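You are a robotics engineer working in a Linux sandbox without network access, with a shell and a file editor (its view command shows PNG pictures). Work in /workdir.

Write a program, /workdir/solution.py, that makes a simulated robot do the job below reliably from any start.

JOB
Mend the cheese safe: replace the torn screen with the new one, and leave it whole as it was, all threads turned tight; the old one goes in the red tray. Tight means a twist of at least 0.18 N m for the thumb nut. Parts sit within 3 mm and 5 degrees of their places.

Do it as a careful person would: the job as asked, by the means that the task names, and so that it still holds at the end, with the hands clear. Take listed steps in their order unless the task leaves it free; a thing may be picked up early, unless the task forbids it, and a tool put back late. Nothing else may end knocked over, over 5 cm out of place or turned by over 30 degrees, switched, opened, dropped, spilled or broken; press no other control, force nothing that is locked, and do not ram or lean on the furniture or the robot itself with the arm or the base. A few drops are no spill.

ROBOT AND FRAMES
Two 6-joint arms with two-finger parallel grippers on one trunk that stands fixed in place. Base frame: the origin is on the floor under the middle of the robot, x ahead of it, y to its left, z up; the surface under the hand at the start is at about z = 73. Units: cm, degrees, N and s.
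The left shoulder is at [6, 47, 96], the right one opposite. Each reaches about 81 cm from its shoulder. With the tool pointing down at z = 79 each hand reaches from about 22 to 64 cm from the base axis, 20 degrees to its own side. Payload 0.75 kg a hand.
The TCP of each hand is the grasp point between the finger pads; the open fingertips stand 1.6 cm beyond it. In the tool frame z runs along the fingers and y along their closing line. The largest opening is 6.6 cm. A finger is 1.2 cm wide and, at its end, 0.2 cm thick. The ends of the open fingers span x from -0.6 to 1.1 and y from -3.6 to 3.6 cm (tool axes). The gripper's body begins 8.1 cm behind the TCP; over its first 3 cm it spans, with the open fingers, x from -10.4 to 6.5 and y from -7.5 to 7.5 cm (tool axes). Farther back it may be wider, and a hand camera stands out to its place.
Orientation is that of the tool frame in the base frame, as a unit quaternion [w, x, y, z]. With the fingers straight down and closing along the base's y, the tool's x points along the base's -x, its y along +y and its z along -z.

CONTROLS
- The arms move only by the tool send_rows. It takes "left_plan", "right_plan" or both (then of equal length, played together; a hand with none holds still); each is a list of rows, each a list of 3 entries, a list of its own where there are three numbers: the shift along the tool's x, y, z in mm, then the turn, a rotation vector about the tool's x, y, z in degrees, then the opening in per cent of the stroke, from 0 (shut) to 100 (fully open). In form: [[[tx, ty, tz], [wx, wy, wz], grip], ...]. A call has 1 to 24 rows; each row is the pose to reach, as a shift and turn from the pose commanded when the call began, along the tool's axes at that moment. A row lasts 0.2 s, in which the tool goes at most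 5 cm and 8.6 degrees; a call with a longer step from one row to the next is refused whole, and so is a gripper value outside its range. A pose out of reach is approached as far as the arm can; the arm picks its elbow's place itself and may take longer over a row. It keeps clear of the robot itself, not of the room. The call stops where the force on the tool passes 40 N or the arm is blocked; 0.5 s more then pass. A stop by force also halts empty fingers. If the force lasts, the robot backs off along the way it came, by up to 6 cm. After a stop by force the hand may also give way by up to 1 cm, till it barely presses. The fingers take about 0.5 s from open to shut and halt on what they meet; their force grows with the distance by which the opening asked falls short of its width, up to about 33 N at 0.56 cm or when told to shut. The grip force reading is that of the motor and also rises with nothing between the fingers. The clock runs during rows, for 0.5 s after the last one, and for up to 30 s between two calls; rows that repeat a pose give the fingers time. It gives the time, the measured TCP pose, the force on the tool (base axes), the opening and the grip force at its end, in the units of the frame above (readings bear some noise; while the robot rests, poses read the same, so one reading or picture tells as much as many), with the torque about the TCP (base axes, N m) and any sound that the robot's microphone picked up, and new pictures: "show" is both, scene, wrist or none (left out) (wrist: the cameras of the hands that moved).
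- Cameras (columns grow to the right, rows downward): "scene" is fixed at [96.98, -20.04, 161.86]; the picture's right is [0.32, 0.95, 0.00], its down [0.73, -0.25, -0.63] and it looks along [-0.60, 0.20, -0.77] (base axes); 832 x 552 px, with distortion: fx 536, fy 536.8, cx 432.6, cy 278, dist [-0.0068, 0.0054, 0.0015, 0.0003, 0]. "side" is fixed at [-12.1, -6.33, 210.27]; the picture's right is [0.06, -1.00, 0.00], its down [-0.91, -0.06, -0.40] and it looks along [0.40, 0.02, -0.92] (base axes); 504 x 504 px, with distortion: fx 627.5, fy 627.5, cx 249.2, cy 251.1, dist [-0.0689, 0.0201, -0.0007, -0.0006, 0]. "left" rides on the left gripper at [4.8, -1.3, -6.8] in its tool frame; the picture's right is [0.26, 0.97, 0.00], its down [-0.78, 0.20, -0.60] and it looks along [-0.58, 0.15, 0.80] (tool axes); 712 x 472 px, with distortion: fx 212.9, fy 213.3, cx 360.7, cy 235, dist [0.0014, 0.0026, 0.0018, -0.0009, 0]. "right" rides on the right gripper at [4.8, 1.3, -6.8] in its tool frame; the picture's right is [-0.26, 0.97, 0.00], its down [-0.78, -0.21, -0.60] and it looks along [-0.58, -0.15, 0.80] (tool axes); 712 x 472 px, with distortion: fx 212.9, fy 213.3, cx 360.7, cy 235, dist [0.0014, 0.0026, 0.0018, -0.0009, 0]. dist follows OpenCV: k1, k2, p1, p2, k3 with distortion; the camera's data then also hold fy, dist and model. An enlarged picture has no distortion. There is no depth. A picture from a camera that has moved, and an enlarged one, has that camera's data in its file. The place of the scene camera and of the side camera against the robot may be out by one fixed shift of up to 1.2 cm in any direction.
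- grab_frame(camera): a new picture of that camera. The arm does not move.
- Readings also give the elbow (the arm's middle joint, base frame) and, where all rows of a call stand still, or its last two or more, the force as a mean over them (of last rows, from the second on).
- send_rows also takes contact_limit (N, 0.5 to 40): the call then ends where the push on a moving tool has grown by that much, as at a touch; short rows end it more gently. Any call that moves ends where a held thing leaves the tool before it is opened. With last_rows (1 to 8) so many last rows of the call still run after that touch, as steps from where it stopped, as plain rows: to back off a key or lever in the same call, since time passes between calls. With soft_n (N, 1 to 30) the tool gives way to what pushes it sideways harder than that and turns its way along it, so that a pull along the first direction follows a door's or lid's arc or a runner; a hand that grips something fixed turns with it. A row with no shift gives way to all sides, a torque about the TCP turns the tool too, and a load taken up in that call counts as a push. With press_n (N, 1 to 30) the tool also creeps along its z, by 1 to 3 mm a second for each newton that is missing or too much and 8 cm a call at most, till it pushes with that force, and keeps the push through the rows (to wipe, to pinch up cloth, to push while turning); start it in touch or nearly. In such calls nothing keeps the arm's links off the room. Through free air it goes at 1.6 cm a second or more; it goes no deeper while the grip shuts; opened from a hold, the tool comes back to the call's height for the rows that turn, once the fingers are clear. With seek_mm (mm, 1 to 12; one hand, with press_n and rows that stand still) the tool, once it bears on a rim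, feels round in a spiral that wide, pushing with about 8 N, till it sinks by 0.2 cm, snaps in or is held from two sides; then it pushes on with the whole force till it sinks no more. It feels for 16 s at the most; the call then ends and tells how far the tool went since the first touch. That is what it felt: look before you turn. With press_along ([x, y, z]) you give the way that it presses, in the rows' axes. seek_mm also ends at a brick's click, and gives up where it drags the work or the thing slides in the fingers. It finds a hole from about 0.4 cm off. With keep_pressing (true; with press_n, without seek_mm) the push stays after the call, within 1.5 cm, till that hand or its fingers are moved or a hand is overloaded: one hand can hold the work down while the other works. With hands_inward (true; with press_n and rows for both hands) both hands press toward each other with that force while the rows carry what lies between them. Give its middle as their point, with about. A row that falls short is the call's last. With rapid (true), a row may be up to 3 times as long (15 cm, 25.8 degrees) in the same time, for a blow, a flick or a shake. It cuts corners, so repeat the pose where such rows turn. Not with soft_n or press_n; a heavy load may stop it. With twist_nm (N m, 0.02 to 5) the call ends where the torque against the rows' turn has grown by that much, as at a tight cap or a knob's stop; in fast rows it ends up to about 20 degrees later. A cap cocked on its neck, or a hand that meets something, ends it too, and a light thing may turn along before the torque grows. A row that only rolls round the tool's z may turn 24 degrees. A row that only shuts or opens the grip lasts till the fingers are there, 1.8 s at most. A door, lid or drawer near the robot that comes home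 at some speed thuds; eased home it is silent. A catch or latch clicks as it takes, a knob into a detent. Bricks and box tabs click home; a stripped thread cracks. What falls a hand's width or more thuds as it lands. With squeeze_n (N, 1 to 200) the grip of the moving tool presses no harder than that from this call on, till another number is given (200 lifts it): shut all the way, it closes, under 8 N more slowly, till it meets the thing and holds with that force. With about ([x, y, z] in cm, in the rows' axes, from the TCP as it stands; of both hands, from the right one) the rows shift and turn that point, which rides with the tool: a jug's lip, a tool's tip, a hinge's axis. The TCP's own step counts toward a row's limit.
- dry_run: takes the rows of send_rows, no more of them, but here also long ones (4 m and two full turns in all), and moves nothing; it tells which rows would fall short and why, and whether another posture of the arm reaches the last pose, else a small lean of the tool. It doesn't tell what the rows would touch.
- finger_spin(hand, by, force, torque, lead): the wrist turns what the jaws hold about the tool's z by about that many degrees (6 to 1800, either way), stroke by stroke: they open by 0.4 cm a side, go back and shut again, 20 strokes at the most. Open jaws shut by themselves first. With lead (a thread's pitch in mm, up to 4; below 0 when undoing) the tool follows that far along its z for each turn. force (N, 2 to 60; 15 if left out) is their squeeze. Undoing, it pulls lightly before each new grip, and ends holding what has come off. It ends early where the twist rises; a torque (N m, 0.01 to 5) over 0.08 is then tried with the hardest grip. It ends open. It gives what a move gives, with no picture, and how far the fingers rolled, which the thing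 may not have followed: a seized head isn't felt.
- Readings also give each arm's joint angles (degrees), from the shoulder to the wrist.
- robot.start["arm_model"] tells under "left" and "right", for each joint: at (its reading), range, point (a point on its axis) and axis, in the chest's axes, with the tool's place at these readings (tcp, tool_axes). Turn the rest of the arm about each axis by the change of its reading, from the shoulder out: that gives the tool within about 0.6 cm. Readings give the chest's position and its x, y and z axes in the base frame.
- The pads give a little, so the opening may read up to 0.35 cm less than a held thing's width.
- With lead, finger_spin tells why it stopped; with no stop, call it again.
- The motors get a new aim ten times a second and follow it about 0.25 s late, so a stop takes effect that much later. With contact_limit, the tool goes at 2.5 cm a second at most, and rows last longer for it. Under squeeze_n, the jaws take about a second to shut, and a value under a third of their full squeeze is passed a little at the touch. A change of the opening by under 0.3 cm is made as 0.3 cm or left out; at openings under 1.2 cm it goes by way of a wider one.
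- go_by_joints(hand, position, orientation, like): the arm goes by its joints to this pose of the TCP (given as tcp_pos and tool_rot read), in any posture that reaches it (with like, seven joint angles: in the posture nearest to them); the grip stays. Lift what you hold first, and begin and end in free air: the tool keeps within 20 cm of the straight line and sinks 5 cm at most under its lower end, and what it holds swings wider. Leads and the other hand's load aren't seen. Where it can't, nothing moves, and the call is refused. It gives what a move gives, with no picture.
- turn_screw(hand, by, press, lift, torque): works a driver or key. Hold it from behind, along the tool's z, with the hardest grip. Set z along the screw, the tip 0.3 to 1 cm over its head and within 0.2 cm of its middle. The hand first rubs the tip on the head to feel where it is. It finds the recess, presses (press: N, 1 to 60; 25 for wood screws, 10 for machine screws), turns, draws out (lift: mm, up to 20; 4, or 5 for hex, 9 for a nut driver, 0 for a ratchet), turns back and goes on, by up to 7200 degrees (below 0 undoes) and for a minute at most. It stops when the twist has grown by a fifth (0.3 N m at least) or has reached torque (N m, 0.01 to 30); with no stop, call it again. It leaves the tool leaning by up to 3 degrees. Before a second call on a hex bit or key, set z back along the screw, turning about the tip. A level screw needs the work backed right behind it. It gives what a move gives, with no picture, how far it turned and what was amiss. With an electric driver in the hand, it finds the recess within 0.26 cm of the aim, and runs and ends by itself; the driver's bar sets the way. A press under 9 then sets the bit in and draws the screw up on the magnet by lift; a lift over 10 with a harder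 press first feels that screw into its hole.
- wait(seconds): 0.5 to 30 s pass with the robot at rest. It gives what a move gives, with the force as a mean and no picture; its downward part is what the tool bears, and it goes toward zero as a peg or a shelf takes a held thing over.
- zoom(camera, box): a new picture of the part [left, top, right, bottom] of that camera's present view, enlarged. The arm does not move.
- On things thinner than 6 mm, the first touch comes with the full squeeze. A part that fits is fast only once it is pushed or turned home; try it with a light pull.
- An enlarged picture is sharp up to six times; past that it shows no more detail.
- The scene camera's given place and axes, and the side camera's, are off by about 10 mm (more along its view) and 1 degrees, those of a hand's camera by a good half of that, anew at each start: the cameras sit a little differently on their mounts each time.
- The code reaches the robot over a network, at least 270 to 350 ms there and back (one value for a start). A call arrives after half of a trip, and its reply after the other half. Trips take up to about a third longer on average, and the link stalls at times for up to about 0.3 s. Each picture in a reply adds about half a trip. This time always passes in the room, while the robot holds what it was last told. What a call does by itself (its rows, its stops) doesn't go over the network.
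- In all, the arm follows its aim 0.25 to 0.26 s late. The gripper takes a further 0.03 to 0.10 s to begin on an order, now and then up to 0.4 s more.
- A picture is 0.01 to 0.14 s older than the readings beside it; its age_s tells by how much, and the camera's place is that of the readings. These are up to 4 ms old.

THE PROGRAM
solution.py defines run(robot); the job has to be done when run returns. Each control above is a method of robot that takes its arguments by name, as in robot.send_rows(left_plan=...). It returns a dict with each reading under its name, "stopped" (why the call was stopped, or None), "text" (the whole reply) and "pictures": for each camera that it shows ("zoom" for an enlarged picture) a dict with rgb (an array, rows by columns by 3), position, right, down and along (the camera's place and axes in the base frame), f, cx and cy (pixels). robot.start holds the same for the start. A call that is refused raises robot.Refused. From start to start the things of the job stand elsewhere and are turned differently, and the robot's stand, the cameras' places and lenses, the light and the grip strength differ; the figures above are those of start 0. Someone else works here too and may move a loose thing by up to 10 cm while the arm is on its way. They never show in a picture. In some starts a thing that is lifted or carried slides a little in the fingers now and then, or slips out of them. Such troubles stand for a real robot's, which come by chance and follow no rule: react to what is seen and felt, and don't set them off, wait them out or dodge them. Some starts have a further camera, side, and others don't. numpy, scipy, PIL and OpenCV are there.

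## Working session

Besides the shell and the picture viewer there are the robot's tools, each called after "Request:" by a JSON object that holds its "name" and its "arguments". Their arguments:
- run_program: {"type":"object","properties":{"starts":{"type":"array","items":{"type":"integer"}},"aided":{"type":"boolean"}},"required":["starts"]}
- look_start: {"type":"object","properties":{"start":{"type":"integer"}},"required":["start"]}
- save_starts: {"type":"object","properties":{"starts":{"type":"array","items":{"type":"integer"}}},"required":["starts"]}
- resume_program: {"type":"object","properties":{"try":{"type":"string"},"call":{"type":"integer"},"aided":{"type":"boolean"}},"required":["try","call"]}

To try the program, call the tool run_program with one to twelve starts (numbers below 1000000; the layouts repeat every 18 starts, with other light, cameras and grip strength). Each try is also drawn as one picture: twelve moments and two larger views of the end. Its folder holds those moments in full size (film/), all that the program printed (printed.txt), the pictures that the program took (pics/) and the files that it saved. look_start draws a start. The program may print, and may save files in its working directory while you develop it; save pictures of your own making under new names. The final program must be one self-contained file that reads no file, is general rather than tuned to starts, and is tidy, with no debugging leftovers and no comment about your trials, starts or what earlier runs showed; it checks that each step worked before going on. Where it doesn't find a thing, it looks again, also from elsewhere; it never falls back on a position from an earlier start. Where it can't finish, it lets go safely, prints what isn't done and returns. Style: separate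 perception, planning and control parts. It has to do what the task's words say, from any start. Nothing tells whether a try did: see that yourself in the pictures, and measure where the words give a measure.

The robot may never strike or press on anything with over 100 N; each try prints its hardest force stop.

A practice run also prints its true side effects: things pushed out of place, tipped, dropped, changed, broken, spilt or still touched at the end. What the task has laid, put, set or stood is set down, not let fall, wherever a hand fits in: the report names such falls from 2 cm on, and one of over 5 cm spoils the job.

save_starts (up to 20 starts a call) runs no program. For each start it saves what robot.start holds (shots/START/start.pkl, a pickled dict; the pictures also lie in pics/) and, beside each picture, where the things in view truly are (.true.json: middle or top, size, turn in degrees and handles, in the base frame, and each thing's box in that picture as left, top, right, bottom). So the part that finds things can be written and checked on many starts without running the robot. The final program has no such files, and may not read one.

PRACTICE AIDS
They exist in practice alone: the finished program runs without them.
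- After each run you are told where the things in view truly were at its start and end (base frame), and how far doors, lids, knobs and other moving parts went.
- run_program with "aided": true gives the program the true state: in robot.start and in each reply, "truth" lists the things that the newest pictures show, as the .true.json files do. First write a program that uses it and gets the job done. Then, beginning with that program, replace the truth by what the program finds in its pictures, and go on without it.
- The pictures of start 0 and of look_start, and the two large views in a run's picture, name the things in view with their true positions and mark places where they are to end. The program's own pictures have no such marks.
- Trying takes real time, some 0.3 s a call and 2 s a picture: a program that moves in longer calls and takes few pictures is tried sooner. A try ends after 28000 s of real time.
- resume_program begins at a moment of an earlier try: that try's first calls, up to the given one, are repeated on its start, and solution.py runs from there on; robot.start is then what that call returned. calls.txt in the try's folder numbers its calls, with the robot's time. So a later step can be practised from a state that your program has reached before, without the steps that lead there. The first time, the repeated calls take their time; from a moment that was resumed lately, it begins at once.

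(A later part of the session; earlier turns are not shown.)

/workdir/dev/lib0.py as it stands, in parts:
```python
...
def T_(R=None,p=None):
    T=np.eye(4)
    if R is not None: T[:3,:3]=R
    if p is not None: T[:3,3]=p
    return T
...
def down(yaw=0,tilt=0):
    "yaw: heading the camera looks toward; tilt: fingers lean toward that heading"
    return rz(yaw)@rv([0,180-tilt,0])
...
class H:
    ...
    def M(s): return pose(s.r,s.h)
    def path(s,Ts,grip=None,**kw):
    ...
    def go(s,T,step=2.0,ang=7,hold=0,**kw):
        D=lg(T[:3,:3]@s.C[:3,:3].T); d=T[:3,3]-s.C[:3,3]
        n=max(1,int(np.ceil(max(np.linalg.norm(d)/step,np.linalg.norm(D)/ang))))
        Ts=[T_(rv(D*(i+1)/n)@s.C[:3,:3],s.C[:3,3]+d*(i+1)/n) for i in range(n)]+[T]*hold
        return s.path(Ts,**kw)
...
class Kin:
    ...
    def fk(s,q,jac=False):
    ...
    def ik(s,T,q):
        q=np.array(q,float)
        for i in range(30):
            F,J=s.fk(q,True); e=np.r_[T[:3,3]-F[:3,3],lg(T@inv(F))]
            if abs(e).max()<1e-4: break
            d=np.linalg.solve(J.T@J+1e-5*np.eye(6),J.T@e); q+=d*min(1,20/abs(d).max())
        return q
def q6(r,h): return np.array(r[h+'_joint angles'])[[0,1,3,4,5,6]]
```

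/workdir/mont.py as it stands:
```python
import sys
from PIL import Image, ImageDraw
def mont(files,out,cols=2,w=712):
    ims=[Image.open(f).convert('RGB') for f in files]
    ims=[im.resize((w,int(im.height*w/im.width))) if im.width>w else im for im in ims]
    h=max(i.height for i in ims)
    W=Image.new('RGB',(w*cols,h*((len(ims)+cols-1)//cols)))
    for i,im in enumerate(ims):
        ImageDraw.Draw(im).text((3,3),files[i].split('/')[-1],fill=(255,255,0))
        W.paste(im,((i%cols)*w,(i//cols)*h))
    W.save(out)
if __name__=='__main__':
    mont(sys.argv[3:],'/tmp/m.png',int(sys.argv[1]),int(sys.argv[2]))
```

```bash
mkdir -p /workdir/src; cd /workdir/src; cat > a_geometry.py <<'E'
"""Mend the cheese safe: swap its torn screen for the new one and close it up again.

Lengths are in cm, angles in degrees, and a pose is a 4 x 4 matrix. The parts of this file:
geometry, shapes, perception, planning, control, and the job itself.
"""
from collections import namedtuple

import cv2
import numpy as np
from numpy.linalg import inv, norm
from scipy.spatial.transform import Rotation


class Trouble(Exception):
    """A step could not be done."""


# ======================================================================== geometry

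def rot(vector):
    return cv2.Rodrigues(np.radians(np.asarray(vector, float)))[0]


def rot_z(angle):
    return rot([0, 0, angle])


def turn_of(pose):
    """The rotation vector of a pose or a rotation matrix."""
    return np.degrees(Rotation.from_matrix(pose[:3, :3]).as_rotvec())


def frame(rotation=None, origin=(0, 0, 0)):
    pose = np.eye(4)
    if rotation is not None:
        pose[:3, :3] = rotation
    pose[:3, 3] = origin
    return pose


def shift(x=0.0, y=0.0, z=0.0):
    return frame(None, (x, y, z))


def nudge(step):
    """The pose of a shift and a rotation vector."""
    return frame(rot(step[3:]), step[:3])


def step_of(pose):
    return np.r_[pose[:3, 3], turn_of(pose)]


def apply(pose, points):
    return np.asarray(points, float) @ pose[:3, :3].T + pose[:3, 3]


def blend(a, b, share):
    turn = turn_of(b[:3, :3] @ a[:3, :3].T)
    return frame(rot(turn * share) @ a[:3, :3], a[:3, 3] + share * (b[:3, 3] - a[:3, 3]))


def squared_up(axes):
    u, _, v = np.linalg.svd(np.array(axes, float).T)
    return u @ v


def heading(vector):
    return float(np.degrees(np.arctan2(vector[1], vector[0])))


def wrap(angle, period=360.0):
    return (angle + period / 2) % period - period / 2


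def pointing(yaw, lean=0.0):
    """Fingers down, closing across the heading `yaw`, their tips leaning towards that heading."""
    return rot_z(yaw) @ rot([0, 180 - lean, 0])


class Kinematics:
    """One arm's six joints, from the robot's own description."""
    JOINTS = [0, 1, 3, 4, 5, 6]

    def __init__(self, start, side):
        model = start["arm_model"][side]
        chest = frame(squared_up(start["chest axes"]), start["chest position"])
        self.home = np.array(model["at"])[self.JOINTS]
        self.limits = np.array(model["range"])[self.JOINTS]
        self.points = apply(chest, np.array(model["point"])[self.JOINTS])
        axes = np.array(model["axis"])[self.JOINTS] @ chest[:3, :3].T
        self.axes = axes / norm(axes, axis=1)[:, None]
        self.tool = chest @ frame(squared_up(model["tool_axes"]), model["tcp"])
        self.shoulder = self.points[1]
        self.wrist = apply(inv(self.tool), self.points[4])

    def chain(self, joints):
        links = [np.eye(4)]
        for axis, point, angle in zip(self.axes, self.points, joints - self.home):
            turn = rot(axis * angle)
            links.append(links[-1] @ frame(turn, point - turn @ point))
        return links

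    def forward(self, joints):
        return self.chain(joints)[-1] @ self.tool

    def jacobian(self, joints):
        links = self.chain(joints)
        tool = links[-1] @ self.tool
        axes = np.array([link[:3, :3] @ axis for link, axis in zip(links, self.axes)])
        points = np.array([apply(link, point) for link, point in zip(links, self.points)])
        return tool, np.vstack([np.radians(np.cross(axes, tool[:3, 3] - points)).T, axes.T])

    def inverse(self, pose, near):
        joints = np.array(near, float)
        for _ in range(40):
            tool, jacobian = self.jacobian(joints)
            error = np.r_[pose[:3, 3] - tool[:3, 3], turn_of(pose @ inv(tool))]
            if abs(error).max() < 1e-3:
                break
            step = np.linalg.solve(jacobian.T @ jacobian + 1e-4 * np.eye(6), jacobian.T @ error)
            joints += step * min(1.0, 15 / abs(step).max())
            joints[2] = max(joints[2], 14.0)
        return joints

    def stretch(self, pose):
        """How far the wrist is from the shoulder."""
        return norm(apply(pose, self.wrist) - self.shoulder)


E
cat > c_picture.py <<'E'
# ======================================================================== perception: pictures

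def is_blue(rgb):
    r, g, b = np.moveaxis(rgb, -1, 0)
    return (b > 1.35 * r + 8) & (b > 1.08 * g) & (b > 40)


def is_brass(rgb):
    r, g, b = np.moveaxis(rgb, -1, 0)
    return (r > 1.35 * b + 8) & (g > 1.15 * b + 4) & (g > 0.55 * r) & (g < 1.08 * r) & (r > 40)


def is_red(rgb):
    r, g, b = np.moveaxis(rgb, -1, 0)
    return (r > 1.3 * g + 10) & (r > 1.25 * b + 10) & (g < 1.3 * b + 8) & (r > 55)


def is_wood(rgb):
    r, g, b = np.moveaxis(rgb, -1, 0)
    return (r > 1.08 * g) & (r > 1.25 * b) & (g > b) & (r > 45)


def is_white(rgb):
    top, low = rgb.max(-1), rgb.min(-1)
    return (top > 70) & (top - low < 0.27 * top)


def is_black(rgb):
    top, low = rgb.max(-1), rgb.min(-1)
    return (top < 75) & (top - low < 0.3 * top + 6)


COLOURS = {"blue": is_blue, "brass": is_brass, "red": is_red, "wood": is_wood, "white": is_white,
           "black": is_black}


class Picture:
    """A camera's picture with its lens and the pose that the robot gives for it."""

    def __init__(self, camera, data):
        self.camera = camera
        self.rgb = np.asarray(data["rgb"])
        self.smooth = cv2.GaussianBlur(self.rgb.astype(np.float32), (0, 0), 0.7)
        self.size = np.array(self.rgb.shape[1::-1])
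        self.focus = np.array([data["f"], data.get("fy", data["f"])], float)
        self.centre = np.array([data["cx"], data["cy"]], float)
        self.distortion = np.array(data.get("dist", np.zeros(5)), float)
        self.pose = frame(squared_up([data["right"], data["down"], data["along"]]), data["position"])

    def project(self, points):
        """Pixels of points given in the camera's frame."""
        depth = np.maximum(points[..., 2], 1e-3)
        x, y = points[..., 0] / depth, points[..., 1] / depth
        k1, k2, p1, p2 = self.distortion[:4]
        rr = np.minimum(x * x + y * y, 8.0)
        gain = 1 + rr * (k1 + rr * k2)
        flat = np.stack([x * gain + 2 * p1 * x * y + p2 * (rr + 2 * x * x),
                         y * gain + p1 * (rr + 2 * y * y) + 2 * p2 * x * y], -1)
        return flat * self.focus + self.centre

    def rays(self, pixels):
        lens = np.array([[self.focus[0], 0, self.centre[0]], [0, self.focus[1], self.centre[1]], [0, 0, 1]])
        flat = cv2.undistortPoints(np.array(pixels, float).reshape(-1, 1, 2), lens, self.distortion)
        return np.c_[flat.reshape(-1, 2), np.ones(len(flat))]

    def inside(self, pixels, margin=4):
        return ((pixels > margin) & (pixels < self.size - 1 - margin)).all(-1)

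    def colours(self, pixels):
        grid = np.clip(pixels, -1e4, 1e4).reshape(len(pixels), -1, 2).astype(np.float32)
        found = cv2.remap(self.smooth, grid[..., 0], grid[..., 1], cv2.INTER_LINEAR,
                          borderMode=cv2.BORDER_REPLICATE)
        return found.reshape(*pixels.shape[:-1], 3)


# ======================================================================== perception: fitting outlines

Outline = namedtuple("Outline", "points along inward length colour")
Fit = namedtuple("Fit", "pose information share count")


def box_outline(part, eye, spacing):
    """The edges of a box that bound its silhouette, as seen from `eye`."""
    for a in range(3):
        b, c = (a + 1) % 3, (a + 2) % 3
        for sign_b, sign_c in ((-1, -1), (-1, 1), (1, -1), (1, 1)):
            at_b = (part.high if sign_b > 0 else part.low)[b]
            at_c = (part.high if sign_c > 0 else part.low)[c]
            if ((eye[b] - at_b) * sign_b > 0) == ((eye[c] - at_c) * sign_c > 0):
                continue
            span = part.high[a] - part.low[a]
            count = max(1, int(span / spacing))
            points, inward = np.zeros((count, 3)), np.zeros((count, 3))
            points[:, a] = part.low[a] + span * (np.arange(count) + 0.5) / count
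            points[:, b], points[:, c] = at_b, at_c
            inward[:, b], inward[:, c] = -sign_b, -sign_c
            points += inward * part.bevel * 0.4
            yield points, np.tile(np.eye(3)[a], (count, 1)), inward, span / count


def cylinder_outline(part, eye, spacing):
    """The silhouette of an upright cylinder, as seen from `eye`."""
    centre, radius = (part.low + part.high) / 2, (part.high - part.low)[0] / 2
    count = max(16, int(4 * np.pi * radius / spacing))
    angles = np.arange(count) * 2 * np.pi / count
    out = np.c_[np.cos(angles), np.sin(angles), np.zeros(count)]
    along = np.cross([0, 0, 1], out)
    for height, sign in ((part.high[2], 1), (part.low[2], -1)):
        points = np.r_[centre[:2], height] + radius * out
        keep = (((eye - points) * out).sum(1) > 0) != ((eye[2] - height) * sign > 0)
        inward = -out - [0, 0, sign]
        points = points + inward * part.bevel * 0.4
        yield points[keep], along[keep], inward[keep], 4 * np.pi * radius / count
    away = (eye - centre)[:2]
    if norm(away) > 1.5 * radius:
        span = part.high[2] - part.low[2] - 2 * part.bevel
        count = max(2, int(2 * span / spacing))
        heights = part.low[2] + part.bevel + span * (np.arange(count) + 0.5) / count
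        for sign in (-1, 1):
            angle = np.arctan2(away[1], away[0]) + sign * np.arccos(radius / norm(away))
            side = np.array([np.cos(angle), np.sin(angle), 0])
            points = np.c_[np.tile(centre[:2] + radius * side[:2], (count, 1)), heights]
            yield points, np.tile([0, 0, 1.0], (count, 1)), np.tile(-side, (count, 1)), 2 * span / count


def hidden(parts, eye, points, grow=0.0):
    """Which of the points are behind one of the parts."""
    rays = points - eye
    rays = np.where(abs(rays) < 1e-9, 1e-9, rays)
    behind = np.zeros(len(points), bool)
    for part in parts:
        swell = grow - 0.02 - 0.5 * part.bevel
        a, b = (part.low - swell - eye) / rays, (part.high + swell - eye) / rays
        enter, leave = np.minimum(a, b), np.maximum(a, b)
        if part.round:
            radius = (part.high - part.low)[0] / 2 + swell
            away = (eye - (part.low + part.high) / 2)[:2]
            square, cross = (rays[:, :2] ** 2).sum(1), rays[:, :2] @ away
            reach = cross ** 2 - square * (away @ away - radius ** 2)
            root = np.sqrt(np.maximum(reach, 0))
            near = np.maximum((-cross - root) / square, enter[:, 2])
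            far = np.where(reach > 0, np.minimum((-cross + root) / square, leave[:, 2]), -1)
        else:
            near, far = enter.max(1), leave.min(1)
        behind |= (near < far) & (near < 1) & (far > 0)
    return behind


def outline_of(parts, eye, spacing):
    pieces = [(*piece[:3], np.full(len(piece[0]), piece[3]), np.full(len(piece[0]), part.colour))
              for part in parts if part.colour
              for piece in (cylinder_outline if part.round else box_outline)(part, eye, spacing)]
    whole = Outline(*(np.concatenate(column) for column in zip(*pieces)))
    seen = ~hidden(parts, eye, whole.points)
    return Outline(*(column[seen] for column in whole))


def find_edges(picture, pixels, normals, reach, colours):
    """Along each outward normal, the offsets of the strongest edges that end a patch of the colour."""
    steps = np.arange(-np.ceil(reach.max()) - 3, np.ceil(reach.max()) + 3.5)
    lines = pixels[:, None] + steps[None, :, None] * normals[:, None]
    across = np.c_[-normals[:, 1], normals[:, 0]][:, None]
    profile = sum(picture.colours(lines + k * across) for k in (-1.2, 0, 1.2)) / 3
    slope = norm(profile[:, 2:] - profile[:, :-2], axis=2) / 2
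    before, middle, after = slope[:, 1:-3], slope[:, 2:-2], slope[:, 3:-1]
    inner, outer = profile[:, 1:-5], profile[:, 5:-1]
    good = (middle >= before) & (middle > after) & (middle > 2.0) & (abs(steps[3:-3]) <= reach[:, None])
    for name in np.unique(colours):
        rows = colours == name
        good[rows] &= COLOURS[name](inner[rows])
        if name != "black":
            good[rows] &= ~is_black(outer[rows])
        if name != "white":
            good[rows] &= ~COLOURS[name](profile[rows, 6:])
    offsets = steps[3:-3] + np.clip(0.5 * (before - after) / np.minimum(before - 2 * middle + after, -1e-6),
                                    -0.5, 0.5)
    strength = np.where(good, middle, 0)
    best = np.argsort(-strength, 1)[:, :3]
    strength = np.take_along_axis(strength, best, 1)
    return np.where(strength > 0.3 * strength[:, :1], np.take_along_axis(offsets, best, 1), 1e3)


def pixel_slopes(picture, pose, points, normals):
    """How the points move along their normals as the pose is nudged."""
    pixels = picture.project(apply(pose, points))
    return np.stack([((picture.project(apply(pose @ nudge(step), points)) - pixels) * normals).sum(1) / 0.01
                     for step in 0.01 * np.eye(6)], 1)


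def fit_outline(picture, parts, expected, doubt, screens=(), first=None):
    """Refine a thing's pose in the camera's frame by its outline.

    `doubt` is the covariance of `expected`; `screens` lists (pose, parts) of what may hide the thing.
    """
    pose, prior, fit = expected if first is None else first, inv(doubt + 1e-8 * np.eye(6)), None
    for stage, widest in enumerate((30, 12, 5, 3)):
        middle = np.mean([(part.low + part.high) / 2 for part in parts], 0)
        spacing = np.clip(5 * norm(apply(pose, middle)) / picture.focus[0], 0.15, 0.5)
        line = outline_of(parts, inv(pose)[:3, 3], spacing)
        points = apply(pose, line.points)
        pixels = picture.project(points)
        keep = (points[:, 2] > 2) & picture.inside(pixels)
        for other_pose, other_parts in screens:
            back = inv(other_pose)
            keep &= ~hidden(other_parts, back[:3, 3], apply(back, points))
        if keep.any():
            keep &= ~is_black(picture.colours(pixels[:, None])[:, 0]) | (line.colour == "black")
        if keep.sum() < 8:
            return None
        line, pixels, depth = Outline(*(column[keep] for column in line)), pixels[keep], points[keep, 2]
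        along = picture.project(apply(pose, line.points + 0.01 * line.along)) - pixels
        normals = np.c_[along[:, 1], -along[:, 0]] / np.maximum(norm(along, axis=1), 1e-9)[:, None]
        inward = picture.project(apply(pose, line.points + 0.01 * line.inward)) - pixels
        normals *= np.where((inward * normals).sum(1) > 0, -1, 1)[:, None]
        slopes = pixel_slopes(picture, pose, line.points, normals)
        noise = np.hypot(0.3, 0.02 * picture.focus[0] / depth)
        spread = np.sqrt(np.einsum("ij,jk,ik->i", slopes, doubt, slopes))
        reach = np.minimum(2.5 * spread + 3 * noise + 1.5, widest * np.maximum(1, noise / 0.6))
        edges = find_edges(picture, pixels, normals, reach, line.colour)
        for scale in (0.7, 0.5, 0.35, 0.25, 0.18, 0.18):
            misses = edges - ((picture.project(apply(pose, line.points)) - pixels) * normals).sum(1)[:, None]
            miss = misses[np.arange(len(misses)), abs(misses).argmin(1)]
            width = np.maximum(scale * reach, 2 * noise)
            weight = line.length / 2.0 / noise ** 2 / (1 + (miss / width) ** 2) ** 2
            information = slopes.T @ (slopes * weight[:, None])
            pull = slopes.T @ (weight * miss) - prior @ step_of(inv(expected) @ pose)
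            pose = pose @ nudge(np.linalg.solve(information + prior, pull))
        close = abs(miss) < 2.5 * noise
        fit = Fit(pose, information, close.mean(), int(close.sum()))
        TRACE(picture, pose, line, close)
    return fit


E
cat > b_shapes.py <<'E'
# ======================================================================== shapes

Part = namedtuple("Part", "low high round colour bevel")


def box(x, y, z, colour=None, bevel=0.0):
    """A box between the given bounds; without a colour it only hides what is behind it."""
    corners = np.array([x, y, z], float)
    return Part(corners.min(1), corners.max(1), False, colour, bevel)


def cylinder(x, y, radius, z, colour=None, bevel=0.0):
    return Part(np.array([x - radius, y - radius, z[0]]), np.array([x + radius, y + radius, z[1]]),
                True, colour, bevel)


def moved(parts, offset):
    return [part._replace(low=part.low + offset, high=part.high + offset) for part in parts]


# The safe's frame: origin on the table under its middle, the studs at (-x, +y) and (+x, -y).
STUDS = np.array([[-7.75, 7.75], [7.75, -7.75]])
POST_TOP, ROOF_TOP = 15.2, 16.2
# The roof's and a nut's frames: origin in the middle of the underside.
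ROOF = [box((-9.6, 9.6), (-9.6, 9.6), (0, 1.0), "white"),
        cylinder(0, 0, 1.1, (2.4, 4.0), "blue", 0.2)]
NUT = [cylinder(0, 0, 1.27, (0.6, 1.6), "brass", 0.05)]
SHUT_SAFE = moved(ROOF, [0, 0, POST_TOP]) + [part for stud in STUDS for part in moved(NUT, [*stud, ROOF_TOP])]


E
cd ../dev; cat > core.py <<'E'
import glob,pickle,json,sys,os
TRACE=lambda *a:None
for _f in sorted(glob.glob('/workdir/src/[a-z]_*.py')): exec(compile(open(_f).read(),_f,'exec'),globals())
np.set_printoptions(precision=2,suppress=True,linewidth=200)
def get(th,n): return [t for t in th if t['name']==n]
def truth(s):
    th={}
    for f in glob.glob(f'/workdir/shots/{s}/pics/*.true.json'):
        for t in json.load(open(f))['things']:
            th[(t['name'],tuple(t.get('centre',t.get('top'))))]=t
    return list(th.values())
def safe_frame(t): return frame(rot_z(t['yaw']+90),[t['centre'][0],t['centre'][1],73])
def rpose(r,h):
    q=r[h+'_tool_rot']; return frame(Rotation.from_quat([q[1],q[2],q[3],q[0]]).as_matrix(),r[h+'_tcp_pos'])
def draw(pic,pts,good=None,k=1,im=None):
    if im is None: im=cv2.resize(pic.rgb,None,fx=k,fy=k,interpolation=cv2.INTER_CUBIC)
    for j,p in enumerate(pic.project(pts)):
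        if abs(p).max()<5000: cv2.circle(im,tuple(int(round(v*16)) for v in (p+.5)*k-.5),13,(0,255,0) if good is None or good[j] else (255,0,255),-1,cv2.LINE_AA,4)
    return im
def sheet(ims,cols,out='/tmp/m.png'):
    h=max(i.shape[0] for i in ims); w=max(i.shape[1] for i in ims); W=np.zeros((h*((len(ims)+cols-1)//cols),w*cols,3),np.uint8)
    for i,im in enumerate(ims): W[(i//cols)*h:(i//cols)*h+im.shape[0],(i%cols)*w:(i%cols)*w+im.shape[1]]=im
    cv2.imwrite(out,W[...,::-1])
E
cat > t5.py <<'E'
import core
from core import *
from scipy.optimize import least_squares
res=pickle.load(open('res1.pkl','rb'))
last=[None]
core.TRACE=lambda *a:last.__setitem__(0,a)
out2={}
for s in (0,3,7):
  st,out=pickle.load(open(f'../runs/004_start{s}/data.pkl','rb'))
  for h in ('left','right'):
    _,S,L=res[s,h]; K=Kinematics(st,h); X=inv(K.tool)@Picture(h,st['pictures'][h]).pose
    pics=[Picture(h,r['pictures'][h]) for hh,C,r in out if hh==h]
    for l,p in zip(L,pics): l['qq']=K.inverse(p.pose@inv(X),l['q'])
    def pred(x,l): return K.forward(l['qq']+x[9:15])@X@nudge(x[:6]), S@frame(rot_z(x[8]),[x[6],x[7],0])
    def f(x):
        o=[]
        for l in L:
            c,Sx=pred(x,l); D=step_of(inv(l['T'])@inv(c)@Sx)
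            Cv=inv(l['H']+1e-6*np.eye(6))+np.diag([.03,.03,.03,.1,.1,.1])**2
            o.append(np.linalg.cholesky(inv(Cv)).T@D)
        return np.r_[np.concatenate(o),x[:3]/0.5,x[3:6]/0.6,x[6:8]/0.05,x[8]/0.4,x[9:]/5]
    x=np.zeros(15)
    for it in range(3):
        x=least_squares(f,x,loss='cauchy' if it<2 else 'soft_l1').x
        if it==2: break
        ims=[]
        for l,p in zip(L,pics):
            c,Sx=pred(x,l); F=fit_outline(p,SHUT_SAFE,inv(c)@Sx,np.diag([.3,.3,.2,1,1,1])**2)
            l['T']=F.pose; l['H']=F.information; l['fr']=F.share
            a=last[0]; ims.append(draw(p,apply(a[1],a[2].points),a[3]))
    E=[]
    for l in L:
        c,Sx=pred(x,l); Xx=X@nudge(x[:6]); a=c@inv(Xx); b=Sx@inv(l['T'])@inv(Xx); E.append(np.r_[b[:3,3]-a[:3,3],turn_of(b@inv(a)),K.inverse(b,l['qq'])-l['qq']-x[9:]])
    print(s,h,x,'\n   res',np.median(np.abs(E),0)*1.48,np.mean([l['fr'] for l in L]))
    out2[s,h]=(x,X,S,L,np.array(E))
    if s==0 and h=='left': sheet(ims[:4],2)
pickle.dump(out2,open('res2.pkl','wb'))
E
time python3 t5.py
```

```text
0 left [-0.29 -0.05 -0.05  0.01  0.02  0.02  0.04 -0.1   0.85 -1.78 -0.46  0.12  4.15  0.9   1.61] 
   res [0.06 0.1  0.09 0.29 0.19 0.14 0.18 0.27 0.6  0.34 0.48 0.38] 0.7352098727095234
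0 right [-0.06 -0.05 -0.76 -0.01 -0.04 -0.04 -0.04 -0.06  0.18  0.66  0.52 -0.69 -1.81  0.48 -0.89] 
   res [0.05 0.07 0.07 0.17 0.18 0.14 0.11 0.24 0.57 0.24 0.57 0.28] 0.74422238717586
3 left [-0.52  0.19 -1.4  -0.63 -0.22 -0.08  0.07 -0.03  0.1   0.15  0.04  0.19 -0.5  -0.31 -0.77] 
   res [0.45 0.23 0.16 0.42 0.72 0.3  0.84 0.94 1.97 1.42 1.58 1.64] 0.5407548497089077
3 right [-0.12  0.5  -0.17 -0.39 -0.21 -0.16 -0.03 -0.13 -0.63 -1.11  0.05 -0.08  2.22  0.92 -1.25] 
   res [0.1  0.12 0.1  0.27 0.32 0.17 0.33 0.57 0.94 0.58 0.89 0.44] 0.7368417643210297
7 left [ 0.1   0.14 -0.09  0.05 -0.02  0.   -0.01  0.36 -0.34  0.54 -0.19  0.42 -2.31  0.53 -1.76] 
   res [0.09 0.08 0.06 0.19 0.28 0.09 0.2  0.41 0.69 0.41 0.59 0.46] 0.7272145750564977
7 right [ 0.27  0.29 -0.57  0.03 -0.22 -0.17  0.14  0.05 -0.56 -1.01 -0.08 -0.09  2.9   0.11  1.81] 
   res [0.04 0.06 0.06 0.23 0.1  0.11 0.16 0.28 0.53 0.21 0.49 0.18] 0.7304763260335083
real	0m26.447s
user	0m23.576s
sys	0m0.760s
```

View /tmp/m.png

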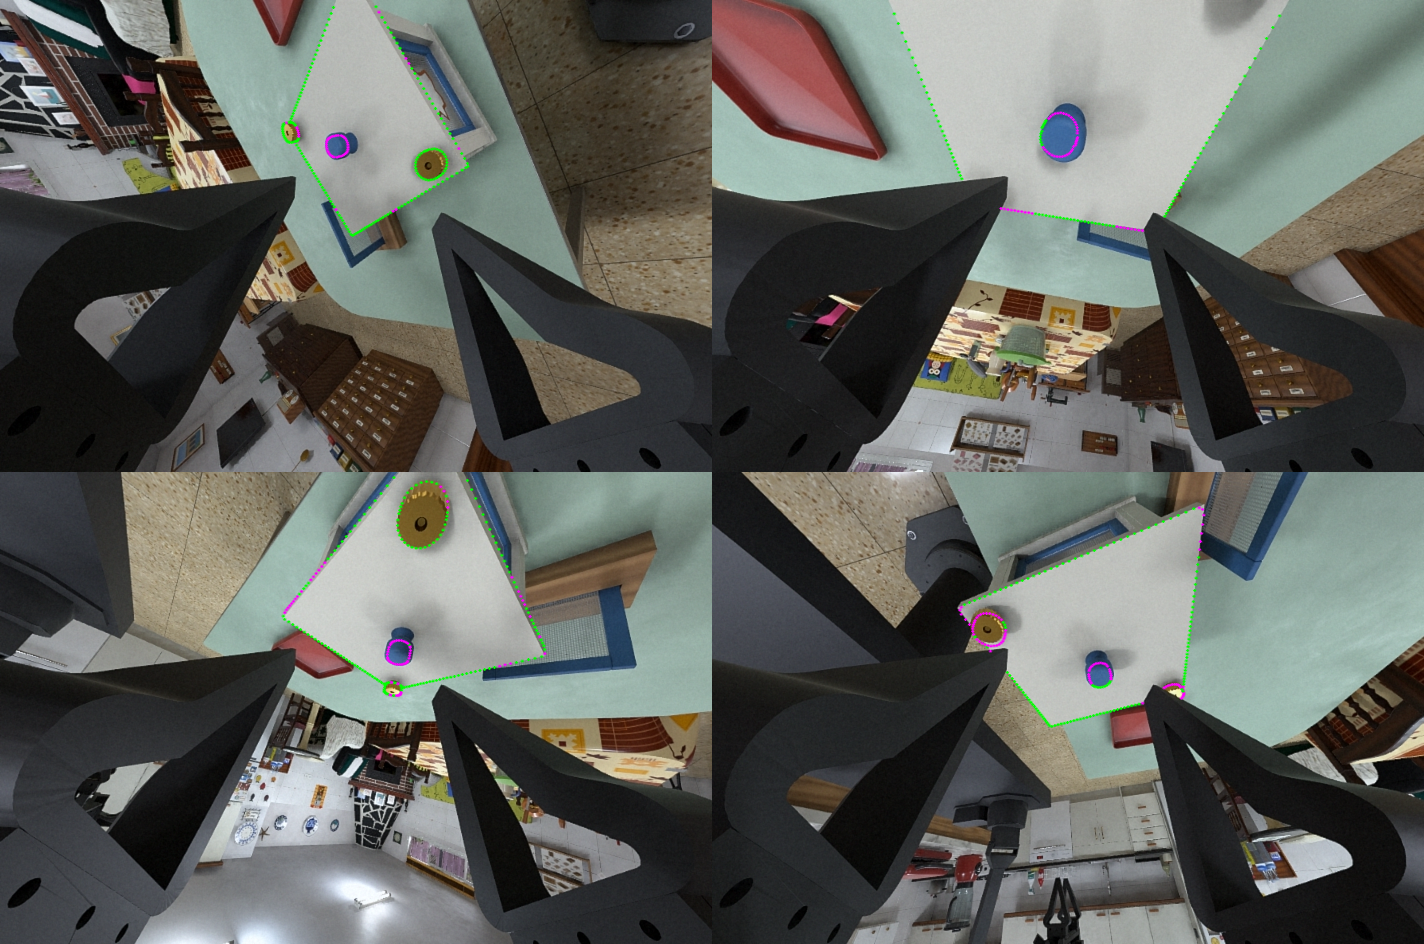

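```bash
cd /workdir/runs/004_start3/pics; ls | grep left.png | head -8 | tr '\n' ' '; python3 - <<'E'
import glob,sys
sys.path.insert(0,'/workdir')
from mont import mont
f=sorted(glob.glob('*left.png'))
mont([f[1],f[4],f[5],f[16]],'/tmp/m2.png',2,560)
E
```

```text
000_left.png 002_left.png 003_left.png 005_left.png 006_left.png 008_left.png 009_left.png 015_left.png 
```

View /tmp/m2.png

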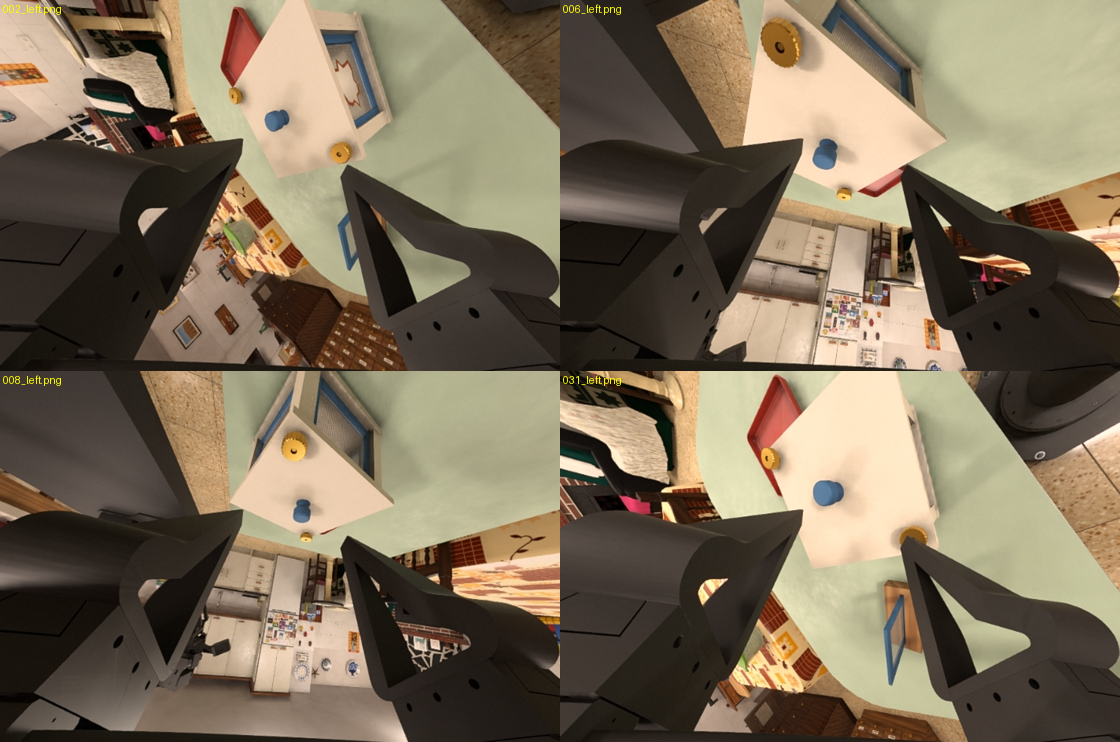

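```bash
cd /workdir; cat > solution.py <<'E'
import sys,time; sys.path.insert(0,'/workdir/dev')
from lib0 import *
def run(robot):
    t0=time.time()
    A=H(robot,'left'); K=Kin(robot.start,'left'); log=[]
    T=T_(down(-40,10),[43,12,100]); A.go(T,hold=2)
    q=K.ik(T,q6(A.r,'left'))
    def rec(tag): log.append((tag,A.r['time_s'],K.ik(A.C,q)-q,K.ik(A.M,q)-q,A.M[:3,3]-T[:3,3],A.r['left_force'],A.r['left_wrist_torque']))
    rec('start')
    sc=np.array([.1,.2,.2,.2,.2,.2])
    for k in [1,2,3,4,5,6,7,8,7,6,5,4,3,2,1,0,-1,-2,-3,-4,-5,-6,-6,-6,-6]:
        A.path([K.fk(q+k*sc)]); rec('stair')
    de=np.array([.2,.6,.45,.35,.25,.35])
    for rep,(amp,n) in enumerate([(1.5,2),(1.5,2),(2,1),(2,1),(1.2,3),(1.2,3)]):
        A.path([K.fk(q+(-1)**rep*12*sc)]*2); rec('off')
        m=24//n-1
        A.path([K.fk(q+de*amp*(1-i/m)*(-1)**i) for i in range(m) for _ in range(n)]+[K.fk(q)]); rec(f'dither{amp},{n}')
    print('real',time.time()-t0,'sim',A.r['time_s'])
    pickle.dump(log,open('data.pkl','wb'))
E
```

```text
(no output)
```

Request:
{"name": "run_program", "arguments": {"starts": [0]}}

```text
start 0: the program crashed; ended at 30 s after 27 calls; force stops 0; side effects: none; picture: runs/005_start0/film.png
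truly, at the start (base frame, cm): cheese safe middle [45.0, 12.9, 81.8], turned -84.0 degrees; new screen middle [61.1, 23.0, 80.4], turned -96.0 degrees; fly screen middle [45.7, 5.5, 81.6], turned 6.0 degrees; fly screen middle [52.3, 13.6, 81.6], turned -84.0 degrees; fly screen middle [44.2, 20.2, 81.6], turned 6.0 degrees; safe roof middle [45.0, 12.9, 90.2], turned -84.0 degrees; thumb nut middle [36.4, 19.7, 90.0], turned -84.0 degrees; thumb nut middle [53.5, 6.0, 90.0], turned -84.0 degrees; torn screen middle [37.6, 12.1, 81.6], turned -84.0 degrees; scrap tray top [55.4, -27.1, 73.4], turned 88.0 degrees; screen holder middle [61.1, 23.0, 74.5], turned -96.0 degrees; red tray middle [55.4, -27.1, 74.2], turned 88.0 degrees
truly, at the end (base frame, cm): cheese safe middle [45.0, 12.9, 81.8], turned -84.0 degrees; new screen middle [61.1, 23.0, 80.4], turned -96.0 degrees; fly screen middle [45.7, 5.5, 81.6], turned 6.0 degrees; fly screen middle [52.3, 13.6, 81.6], turned -84.0 degrees; fly screen middle [44.2, 20.2, 81.6], turned 6.0 degrees; safe roof middle [45.0, 12.9, 90.2], turned -84.0 degrees; thumb nut middle [36.4, 19.7, 90.0], turned -84.0 degrees; thumb nut middle [53.5, 6.0, 90.0], turned -84.0 degrees; torn screen middle [37.6, 12.1, 81.6], turned -84.0 degrees; scrap tray top [55.4, -27.1, 73.4], turned 88.0 degrees; screen holder middle [61.1, 23.0, 74.5], turned -96.0 degrees; red tray middle [55.4, -27.1, 74.2], turned 88.0 degrees
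Traceback (most recent call last):
  File "solution.py", line 15, in run
    A.path([K.fk(q+(-1)**rep*12*sc)]*2); rec('off')
    ~~~~~~^^^^^^^^^^^^^^^^^^^^^^^^^^^^^
  File "/workdir/dev/lib0.py", line 38, in path
    s.r=s.robot.send_rows(**{s.h+'_plan':rows},**kw)
        ~~~~~~~~~~~~~~~~~^^^^^^^^^^^^^^^^^^^^^^^^^^^
Refused: row 1 steps farther than a row can; nothing moved
```

```bash
cd /workdir; python3 -c "
import pickle,glob,numpy as np
np.set_printoptions(precision=2,suppress=True,linewidth=200,sign=' ',floatmode='fixed')
for l in pickle.load(open(sorted(glob.glob('runs/*/data.pkl'))[-1],'rb')): print(l[0][:10],l[1],round(l[2][1],2),l[3],l[4],l[5])
"
```

```text
Traceback (most recent call last):
  File "<string>", line 4, in <module>
    for l in pickle.load(open(sorted(glob.glob('runs/*/data.pkl'))[-1],'rb')): print(l[0][:10],l[1],round(l[2][1],2),l[3],l[4],l[5])
                                                                                     ~^^^
KeyError: 0
```

```bash
cd /workdir; sed -i 's/A.path(\[K.fk(q+(-1)\*\*rep\*12\*sc)\]\*2)/A.go(K.fk(q+(-1)**rep*8*sc),hold=1,ang=4)/' solution.py; sed -i 's/A.path(\[K.fk(q+de\*amp/A.path([K.fk(q+(-1)**rep*4*sc)]); A.path([K.fk(q+de*amp/' solution.py
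```

```text
(no output)
```

Request:
{"name": "run_program", "arguments": {"starts": [0], "aided": true}}

```text
start 0: the program ran to its end; ended at 79 s after 44 calls; force stops 0; side effects: none; picture: runs/006_start0/film.png
truly, at the start (base frame, cm): cheese safe middle [45.0, 12.9, 81.8], turned -84.0 degrees; new screen middle [61.1, 23.0, 80.4], turned -96.0 degrees; fly screen middle [45.7, 5.5, 81.6], turned 6.0 degrees; fly screen middle [52.3, 13.6, 81.6], turned -84.0 degrees; fly screen middle [44.2, 20.2, 81.6], turned 6.0 degrees; safe roof middle [45.0, 12.9, 90.2], turned -84.0 degrees; thumb nut middle [36.4, 19.7, 90.0], turned -84.0 degrees; thumb nut middle [53.5, 6.0, 90.0], turned -84.0 degrees; torn screen middle [37.6, 12.1, 81.6], turned -84.0 degrees; scrap tray top [55.4, -27.1, 73.4], turned 88.0 degrees; screen holder middle [61.1, 23.0, 74.5], turned -96.0 degrees; red tray middle [55.4, -27.1, 74.2], turned 88.0 degrees
truly, at the end (base frame, cm): cheese safe middle [45.0, 12.9, 81.8], turned -84.0 degrees; new screen middle [61.1, 23.0, 80.4], turned -96.0 degrees; fly screen middle [45.7, 5.5, 81.6], turned 6.0 degrees; fly screen middle [52.3, 13.6, 81.6], turned -84.0 degrees; fly screen middle [44.2, 20.2, 81.6], turned 6.0 degrees; safe roof middle [45.0, 12.9, 90.2], turned -84.0 degrees; thumb nut middle [36.4, 19.7, 90.0], turned -84.0 degrees; thumb nut middle [53.5, 6.0, 90.0], turned -84.0 degrees; torn screen middle [37.6, 12.1, 81.6], turned -84.0 degrees; scrap tray top [55.4, -27.1, 73.4], turned 88.0 degrees; screen holder middle [61.1, 23.0, 74.5], turned -96.0 degrees; red tray middle [55.4, -27.1, 74.2], turned 88.0 degrees
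real 48.05162286758423 sim 78.8
```

```bash
cd /workdir; python3 -c "
import pickle,glob,numpy as np
np.set_printoptions(precision=2,suppress=True,linewidth=200,sign=' ',floatmode='fixed')
for l in pickle.load(open(sorted(glob.glob('runs/*/data.pkl'))[-1],'rb')): print(l[0][:11],l[1],round(l[2][1],2),l[3],l[4],l[5])
"
```

```text
start 2.7 0.0 [-0.09 -0.06  0.04 -0.32  0.51  0.68] [-0.01  0.27  0.00] [-10.3, 9.2, -3.6]
stair 3.8 0.2 [-0.06  0.05  0.06 -0.20  0.32  0.55] [-0.01  0.18 -0.10] [-5.3, 4.3, -0.6]
stair 4.9 0.4 [ 0.10  0.11  0.18 -0.28  0.30  0.61] [-0.11  0.12 -0.22] [1.2, -1.9, 3.7]
stair 6.0 0.6 [ 0.22  0.31  0.13 -0.05  0.68  0.60] [-0.31  0.05 -0.39] [2.2, -1.1, 3.3]
stair 7.1 0.8 [ 0.25  0.46  0.51  0.27  0.88  0.73] [-0.55  0.10 -0.75] [-1.0, 0.9, 2.0]
stair 8.2 1.0 [ 0.31  0.67  0.74  0.65  1.03  0.74] [-0.77  0.05 -1.07] [1.9, -0.3, 3.1]
stair 9.3 1.2 [ 0.46  0.93  0.83  0.80  1.10  1.23] [-0.93 -0.05 -1.35] [0.5, 0.6, 3.3]
stair 10.4 1.4 [ 0.72  1.18  0.89  0.86  1.49  1.37] [-1.21 -0.12 -1.63] [-0.5, 1.6, 2.1]
stair 11.4 1.6 [ 0.73  1.32  1.21  1.25  1.62  1.37] [-1.43 -0.11 -1.93] [2.3, -0.2, 3.5]
stair 12.5 1.4 [ 0.75  1.37  1.24  1.19  1.70  1.39] [-1.45 -0.08 -1.99] [-2.0, 3.2, 0.3]
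stair 13.6 1.2 [ 0.76  1.35  1.22  0.84  1.26  1.45] [-1.26 -0.11 -1.95] [1.2, -0.9, 1.8]
stair 14.7 1.0 [ 0.77  1.35  1.23  0.47  1.29  1.52] [-1.19 -0.02 -1.96] [-3.9, 3.1, -2.3]
stair 15.8 0.8 [ 0.74  1.38  1.06  0.51  1.18  1.12] [-1.10 -0.08 -1.88] [-0.9, 0.4, -3.5]
stair 16.9 0.6 [ 0.73  1.25  0.79  0.37  1.00  1.09] [-0.95 -0.16 -1.61] [-4.2, 2.2, -3.7]
stair 18.0 0.4 [ 0.72  1.36  0.56 -0.03  0.55  1.14] [-0.67 -0.23 -1.55] [2.0, -4.1, -2.7]
stair 19.0 0.2 [ 0.64  1.18  0.56 -0.22  0.20  0.58] [-0.49 -0.21 -1.38] [5.9, -6.1, -1.7]
stair 20.1 0.0 [ 0.49  1.02  0.28 -0.50  0.26  0.46] [-0.28 -0.10 -1.08] [3.4, -4.4, -3.2]
stair 21.2 -0.2 [ 0.23  0.85  0.23 -0.55  0.01  0.32] [-0.04  0.01 -0.89] [-0.7, -1.4, -5.8]
stair 22.3 -0.4 [ 0.20  0.84 -0.45 -0.75  0.17 -0.09] [ 0.17 -0.06 -0.49] [1.0, -1.2, -3.9]
stair 23.5 -0.6 [-0.00  0.60 -0.40 -0.85 -0.21 -0.17] [ 0.39  0.03 -0.28] [2.9, -3.4, -4.0]
stair 24.6 -0.8 [-0.05  0.40 -0.49 -1.06 -0.45 -0.34] [ 0.54  0.04 -0.03] [1.7, -2.3, -4.4]
stair 25.7 -1.0 [-0.15 -0.06 -0.48 -1.21 -1.32 -0.71] [ 0.82 -0.04  0.43] [3.5, -4.9, -1.9]
stair 26.8 -1.2 [-0.14 -0.04 -0.71 -1.45 -1.12 -0.79] [ 0.89  0.01  0.54] [1.3, -2.2, -3.4]
stair 27.9 -1.2 [-0.24 -0.14 -0.63 -1.38 -1.25 -0.78] [ 0.94  0.05  0.59] [-0.1, -0.3, -4.8]
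stair 29.0 -1.2 [-0.21 -0.20 -0.59 -1.44 -1.34 -0.75] [ 0.94  0.04  0.63] [0.5, -1.4, -4.7]
stair 30.1 -1.2 [-0.22 -0.19 -0.68 -1.43 -1.25 -0.76] [ 0.95  0.04  0.67] [0.0, -0.5, -3.7]
off 31.8 1.6 [ 0.69  1.44  0.75  0.94  1.84  1.48] [-1.25 -0.08 -1.79] [2.0, 0.1, 2.6]
dither1.5,2 38.4 0.0 [ 0.05  0.46  0.45 -0.45  0.02 -0.03] [-0.03  0.18 -0.67] [-1.8, 2.8, -3.8]
off 39.9 -1.6 [-0.60 -0.52 -1.02 -2.08 -1.42 -1.10] [ 1.44  0.35  1.19] [1.6, -2.2, -3.1]
dither1.5,2 46.4 0.0 [ 0.19  0.38  0.05 -0.41  0.11  0.25] [-0.04  0.00 -0.37] [-1.7, 0.8, -0.7]
off 47.9 1.6 [ 0.61  1.03  1.69  1.26  1.43  1.35] [-1.45  0.06 -1.94] [1.6, -0.2, 3.4]
dither2,1 54.7 0.0 [ 0.34  0.29  0.42 -0.43 -0.18  0.37] [-0.16 -0.06 -0.49] [-0.8, -0.7, -1.7]
off 56.1 -1.6 [-0.53 -0.28 -1.47 -1.82 -1.20 -1.18] [ 1.41  0.17  1.22] [-0.6, -0.4, -5.3]
dither2,1 63.0 0.0 [ 0.14  0.14  0.04 -0.47 -0.12  0.06] [ 0.05  0.00 -0.14] [5.4, -3.8, 2.2]
off 64.5 1.6 [ 0.73  1.07  1.87  1.06  1.05  1.24] [-1.43 -0.01 -2.06] [1.5, -0.5, 4.1]
dither1.2,3 70.8 0.0 [ 0.36  0.48  0.12 -0.39  0.04  0.43] [-0.15 -0.12 -0.50] [-1.4, -0.2, -1.7]
off 72.3 -1.6 [-0.21 -0.31 -1.47 -2.05 -1.21 -0.83] [ 1.27  0.01  1.25] [-0.1, 0.0, -5.0]
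dither1.2,3 78.8 0.0 [ 0.11  0.20  0.23 -0.42 -0.01 -0.08] [-0.02  0.08 -0.31] [-4.0, 3.3, -2.4]
```

```bash
cd /workdir/dev; cat > t6.py <<'E'
from core import *
res=pickle.load(open('res2.pkl','rb')); ims=[]
for s,h in ((0,'right'),(7,'left')):
    st,out=pickle.load(open(f'../runs/004_start{s}/data.pkl','rb'))
    x,X,S,L,E=res[s,h]
    for hh,C,r in [o for o in out if o[0]==h+'_zoom'][1:3]:
        p=Picture(h,r['pictures']['zoom']); o=r[h+'_opening']
        im=(255*(p.rgb/255.)**0.55).astype(np.uint8); p.rgb=im
        T=inv(X@nudge(x[:6]))
        pts=[[a,sg*o/2,z] for sg in(-1,1) for a in(-.6,0,.6) for z in (1.6,1,0,-1)]
        ims.append(draw(p,apply(T,pts))); print(o,p.focus)
sheet(ims,2)
E
python3 t6.py
```

```text
4.61 [757.6 757.6]
2.59 [757.6 757.6]
4.58 [757.6 757.6]
2.59 [757.6 757.6]
```

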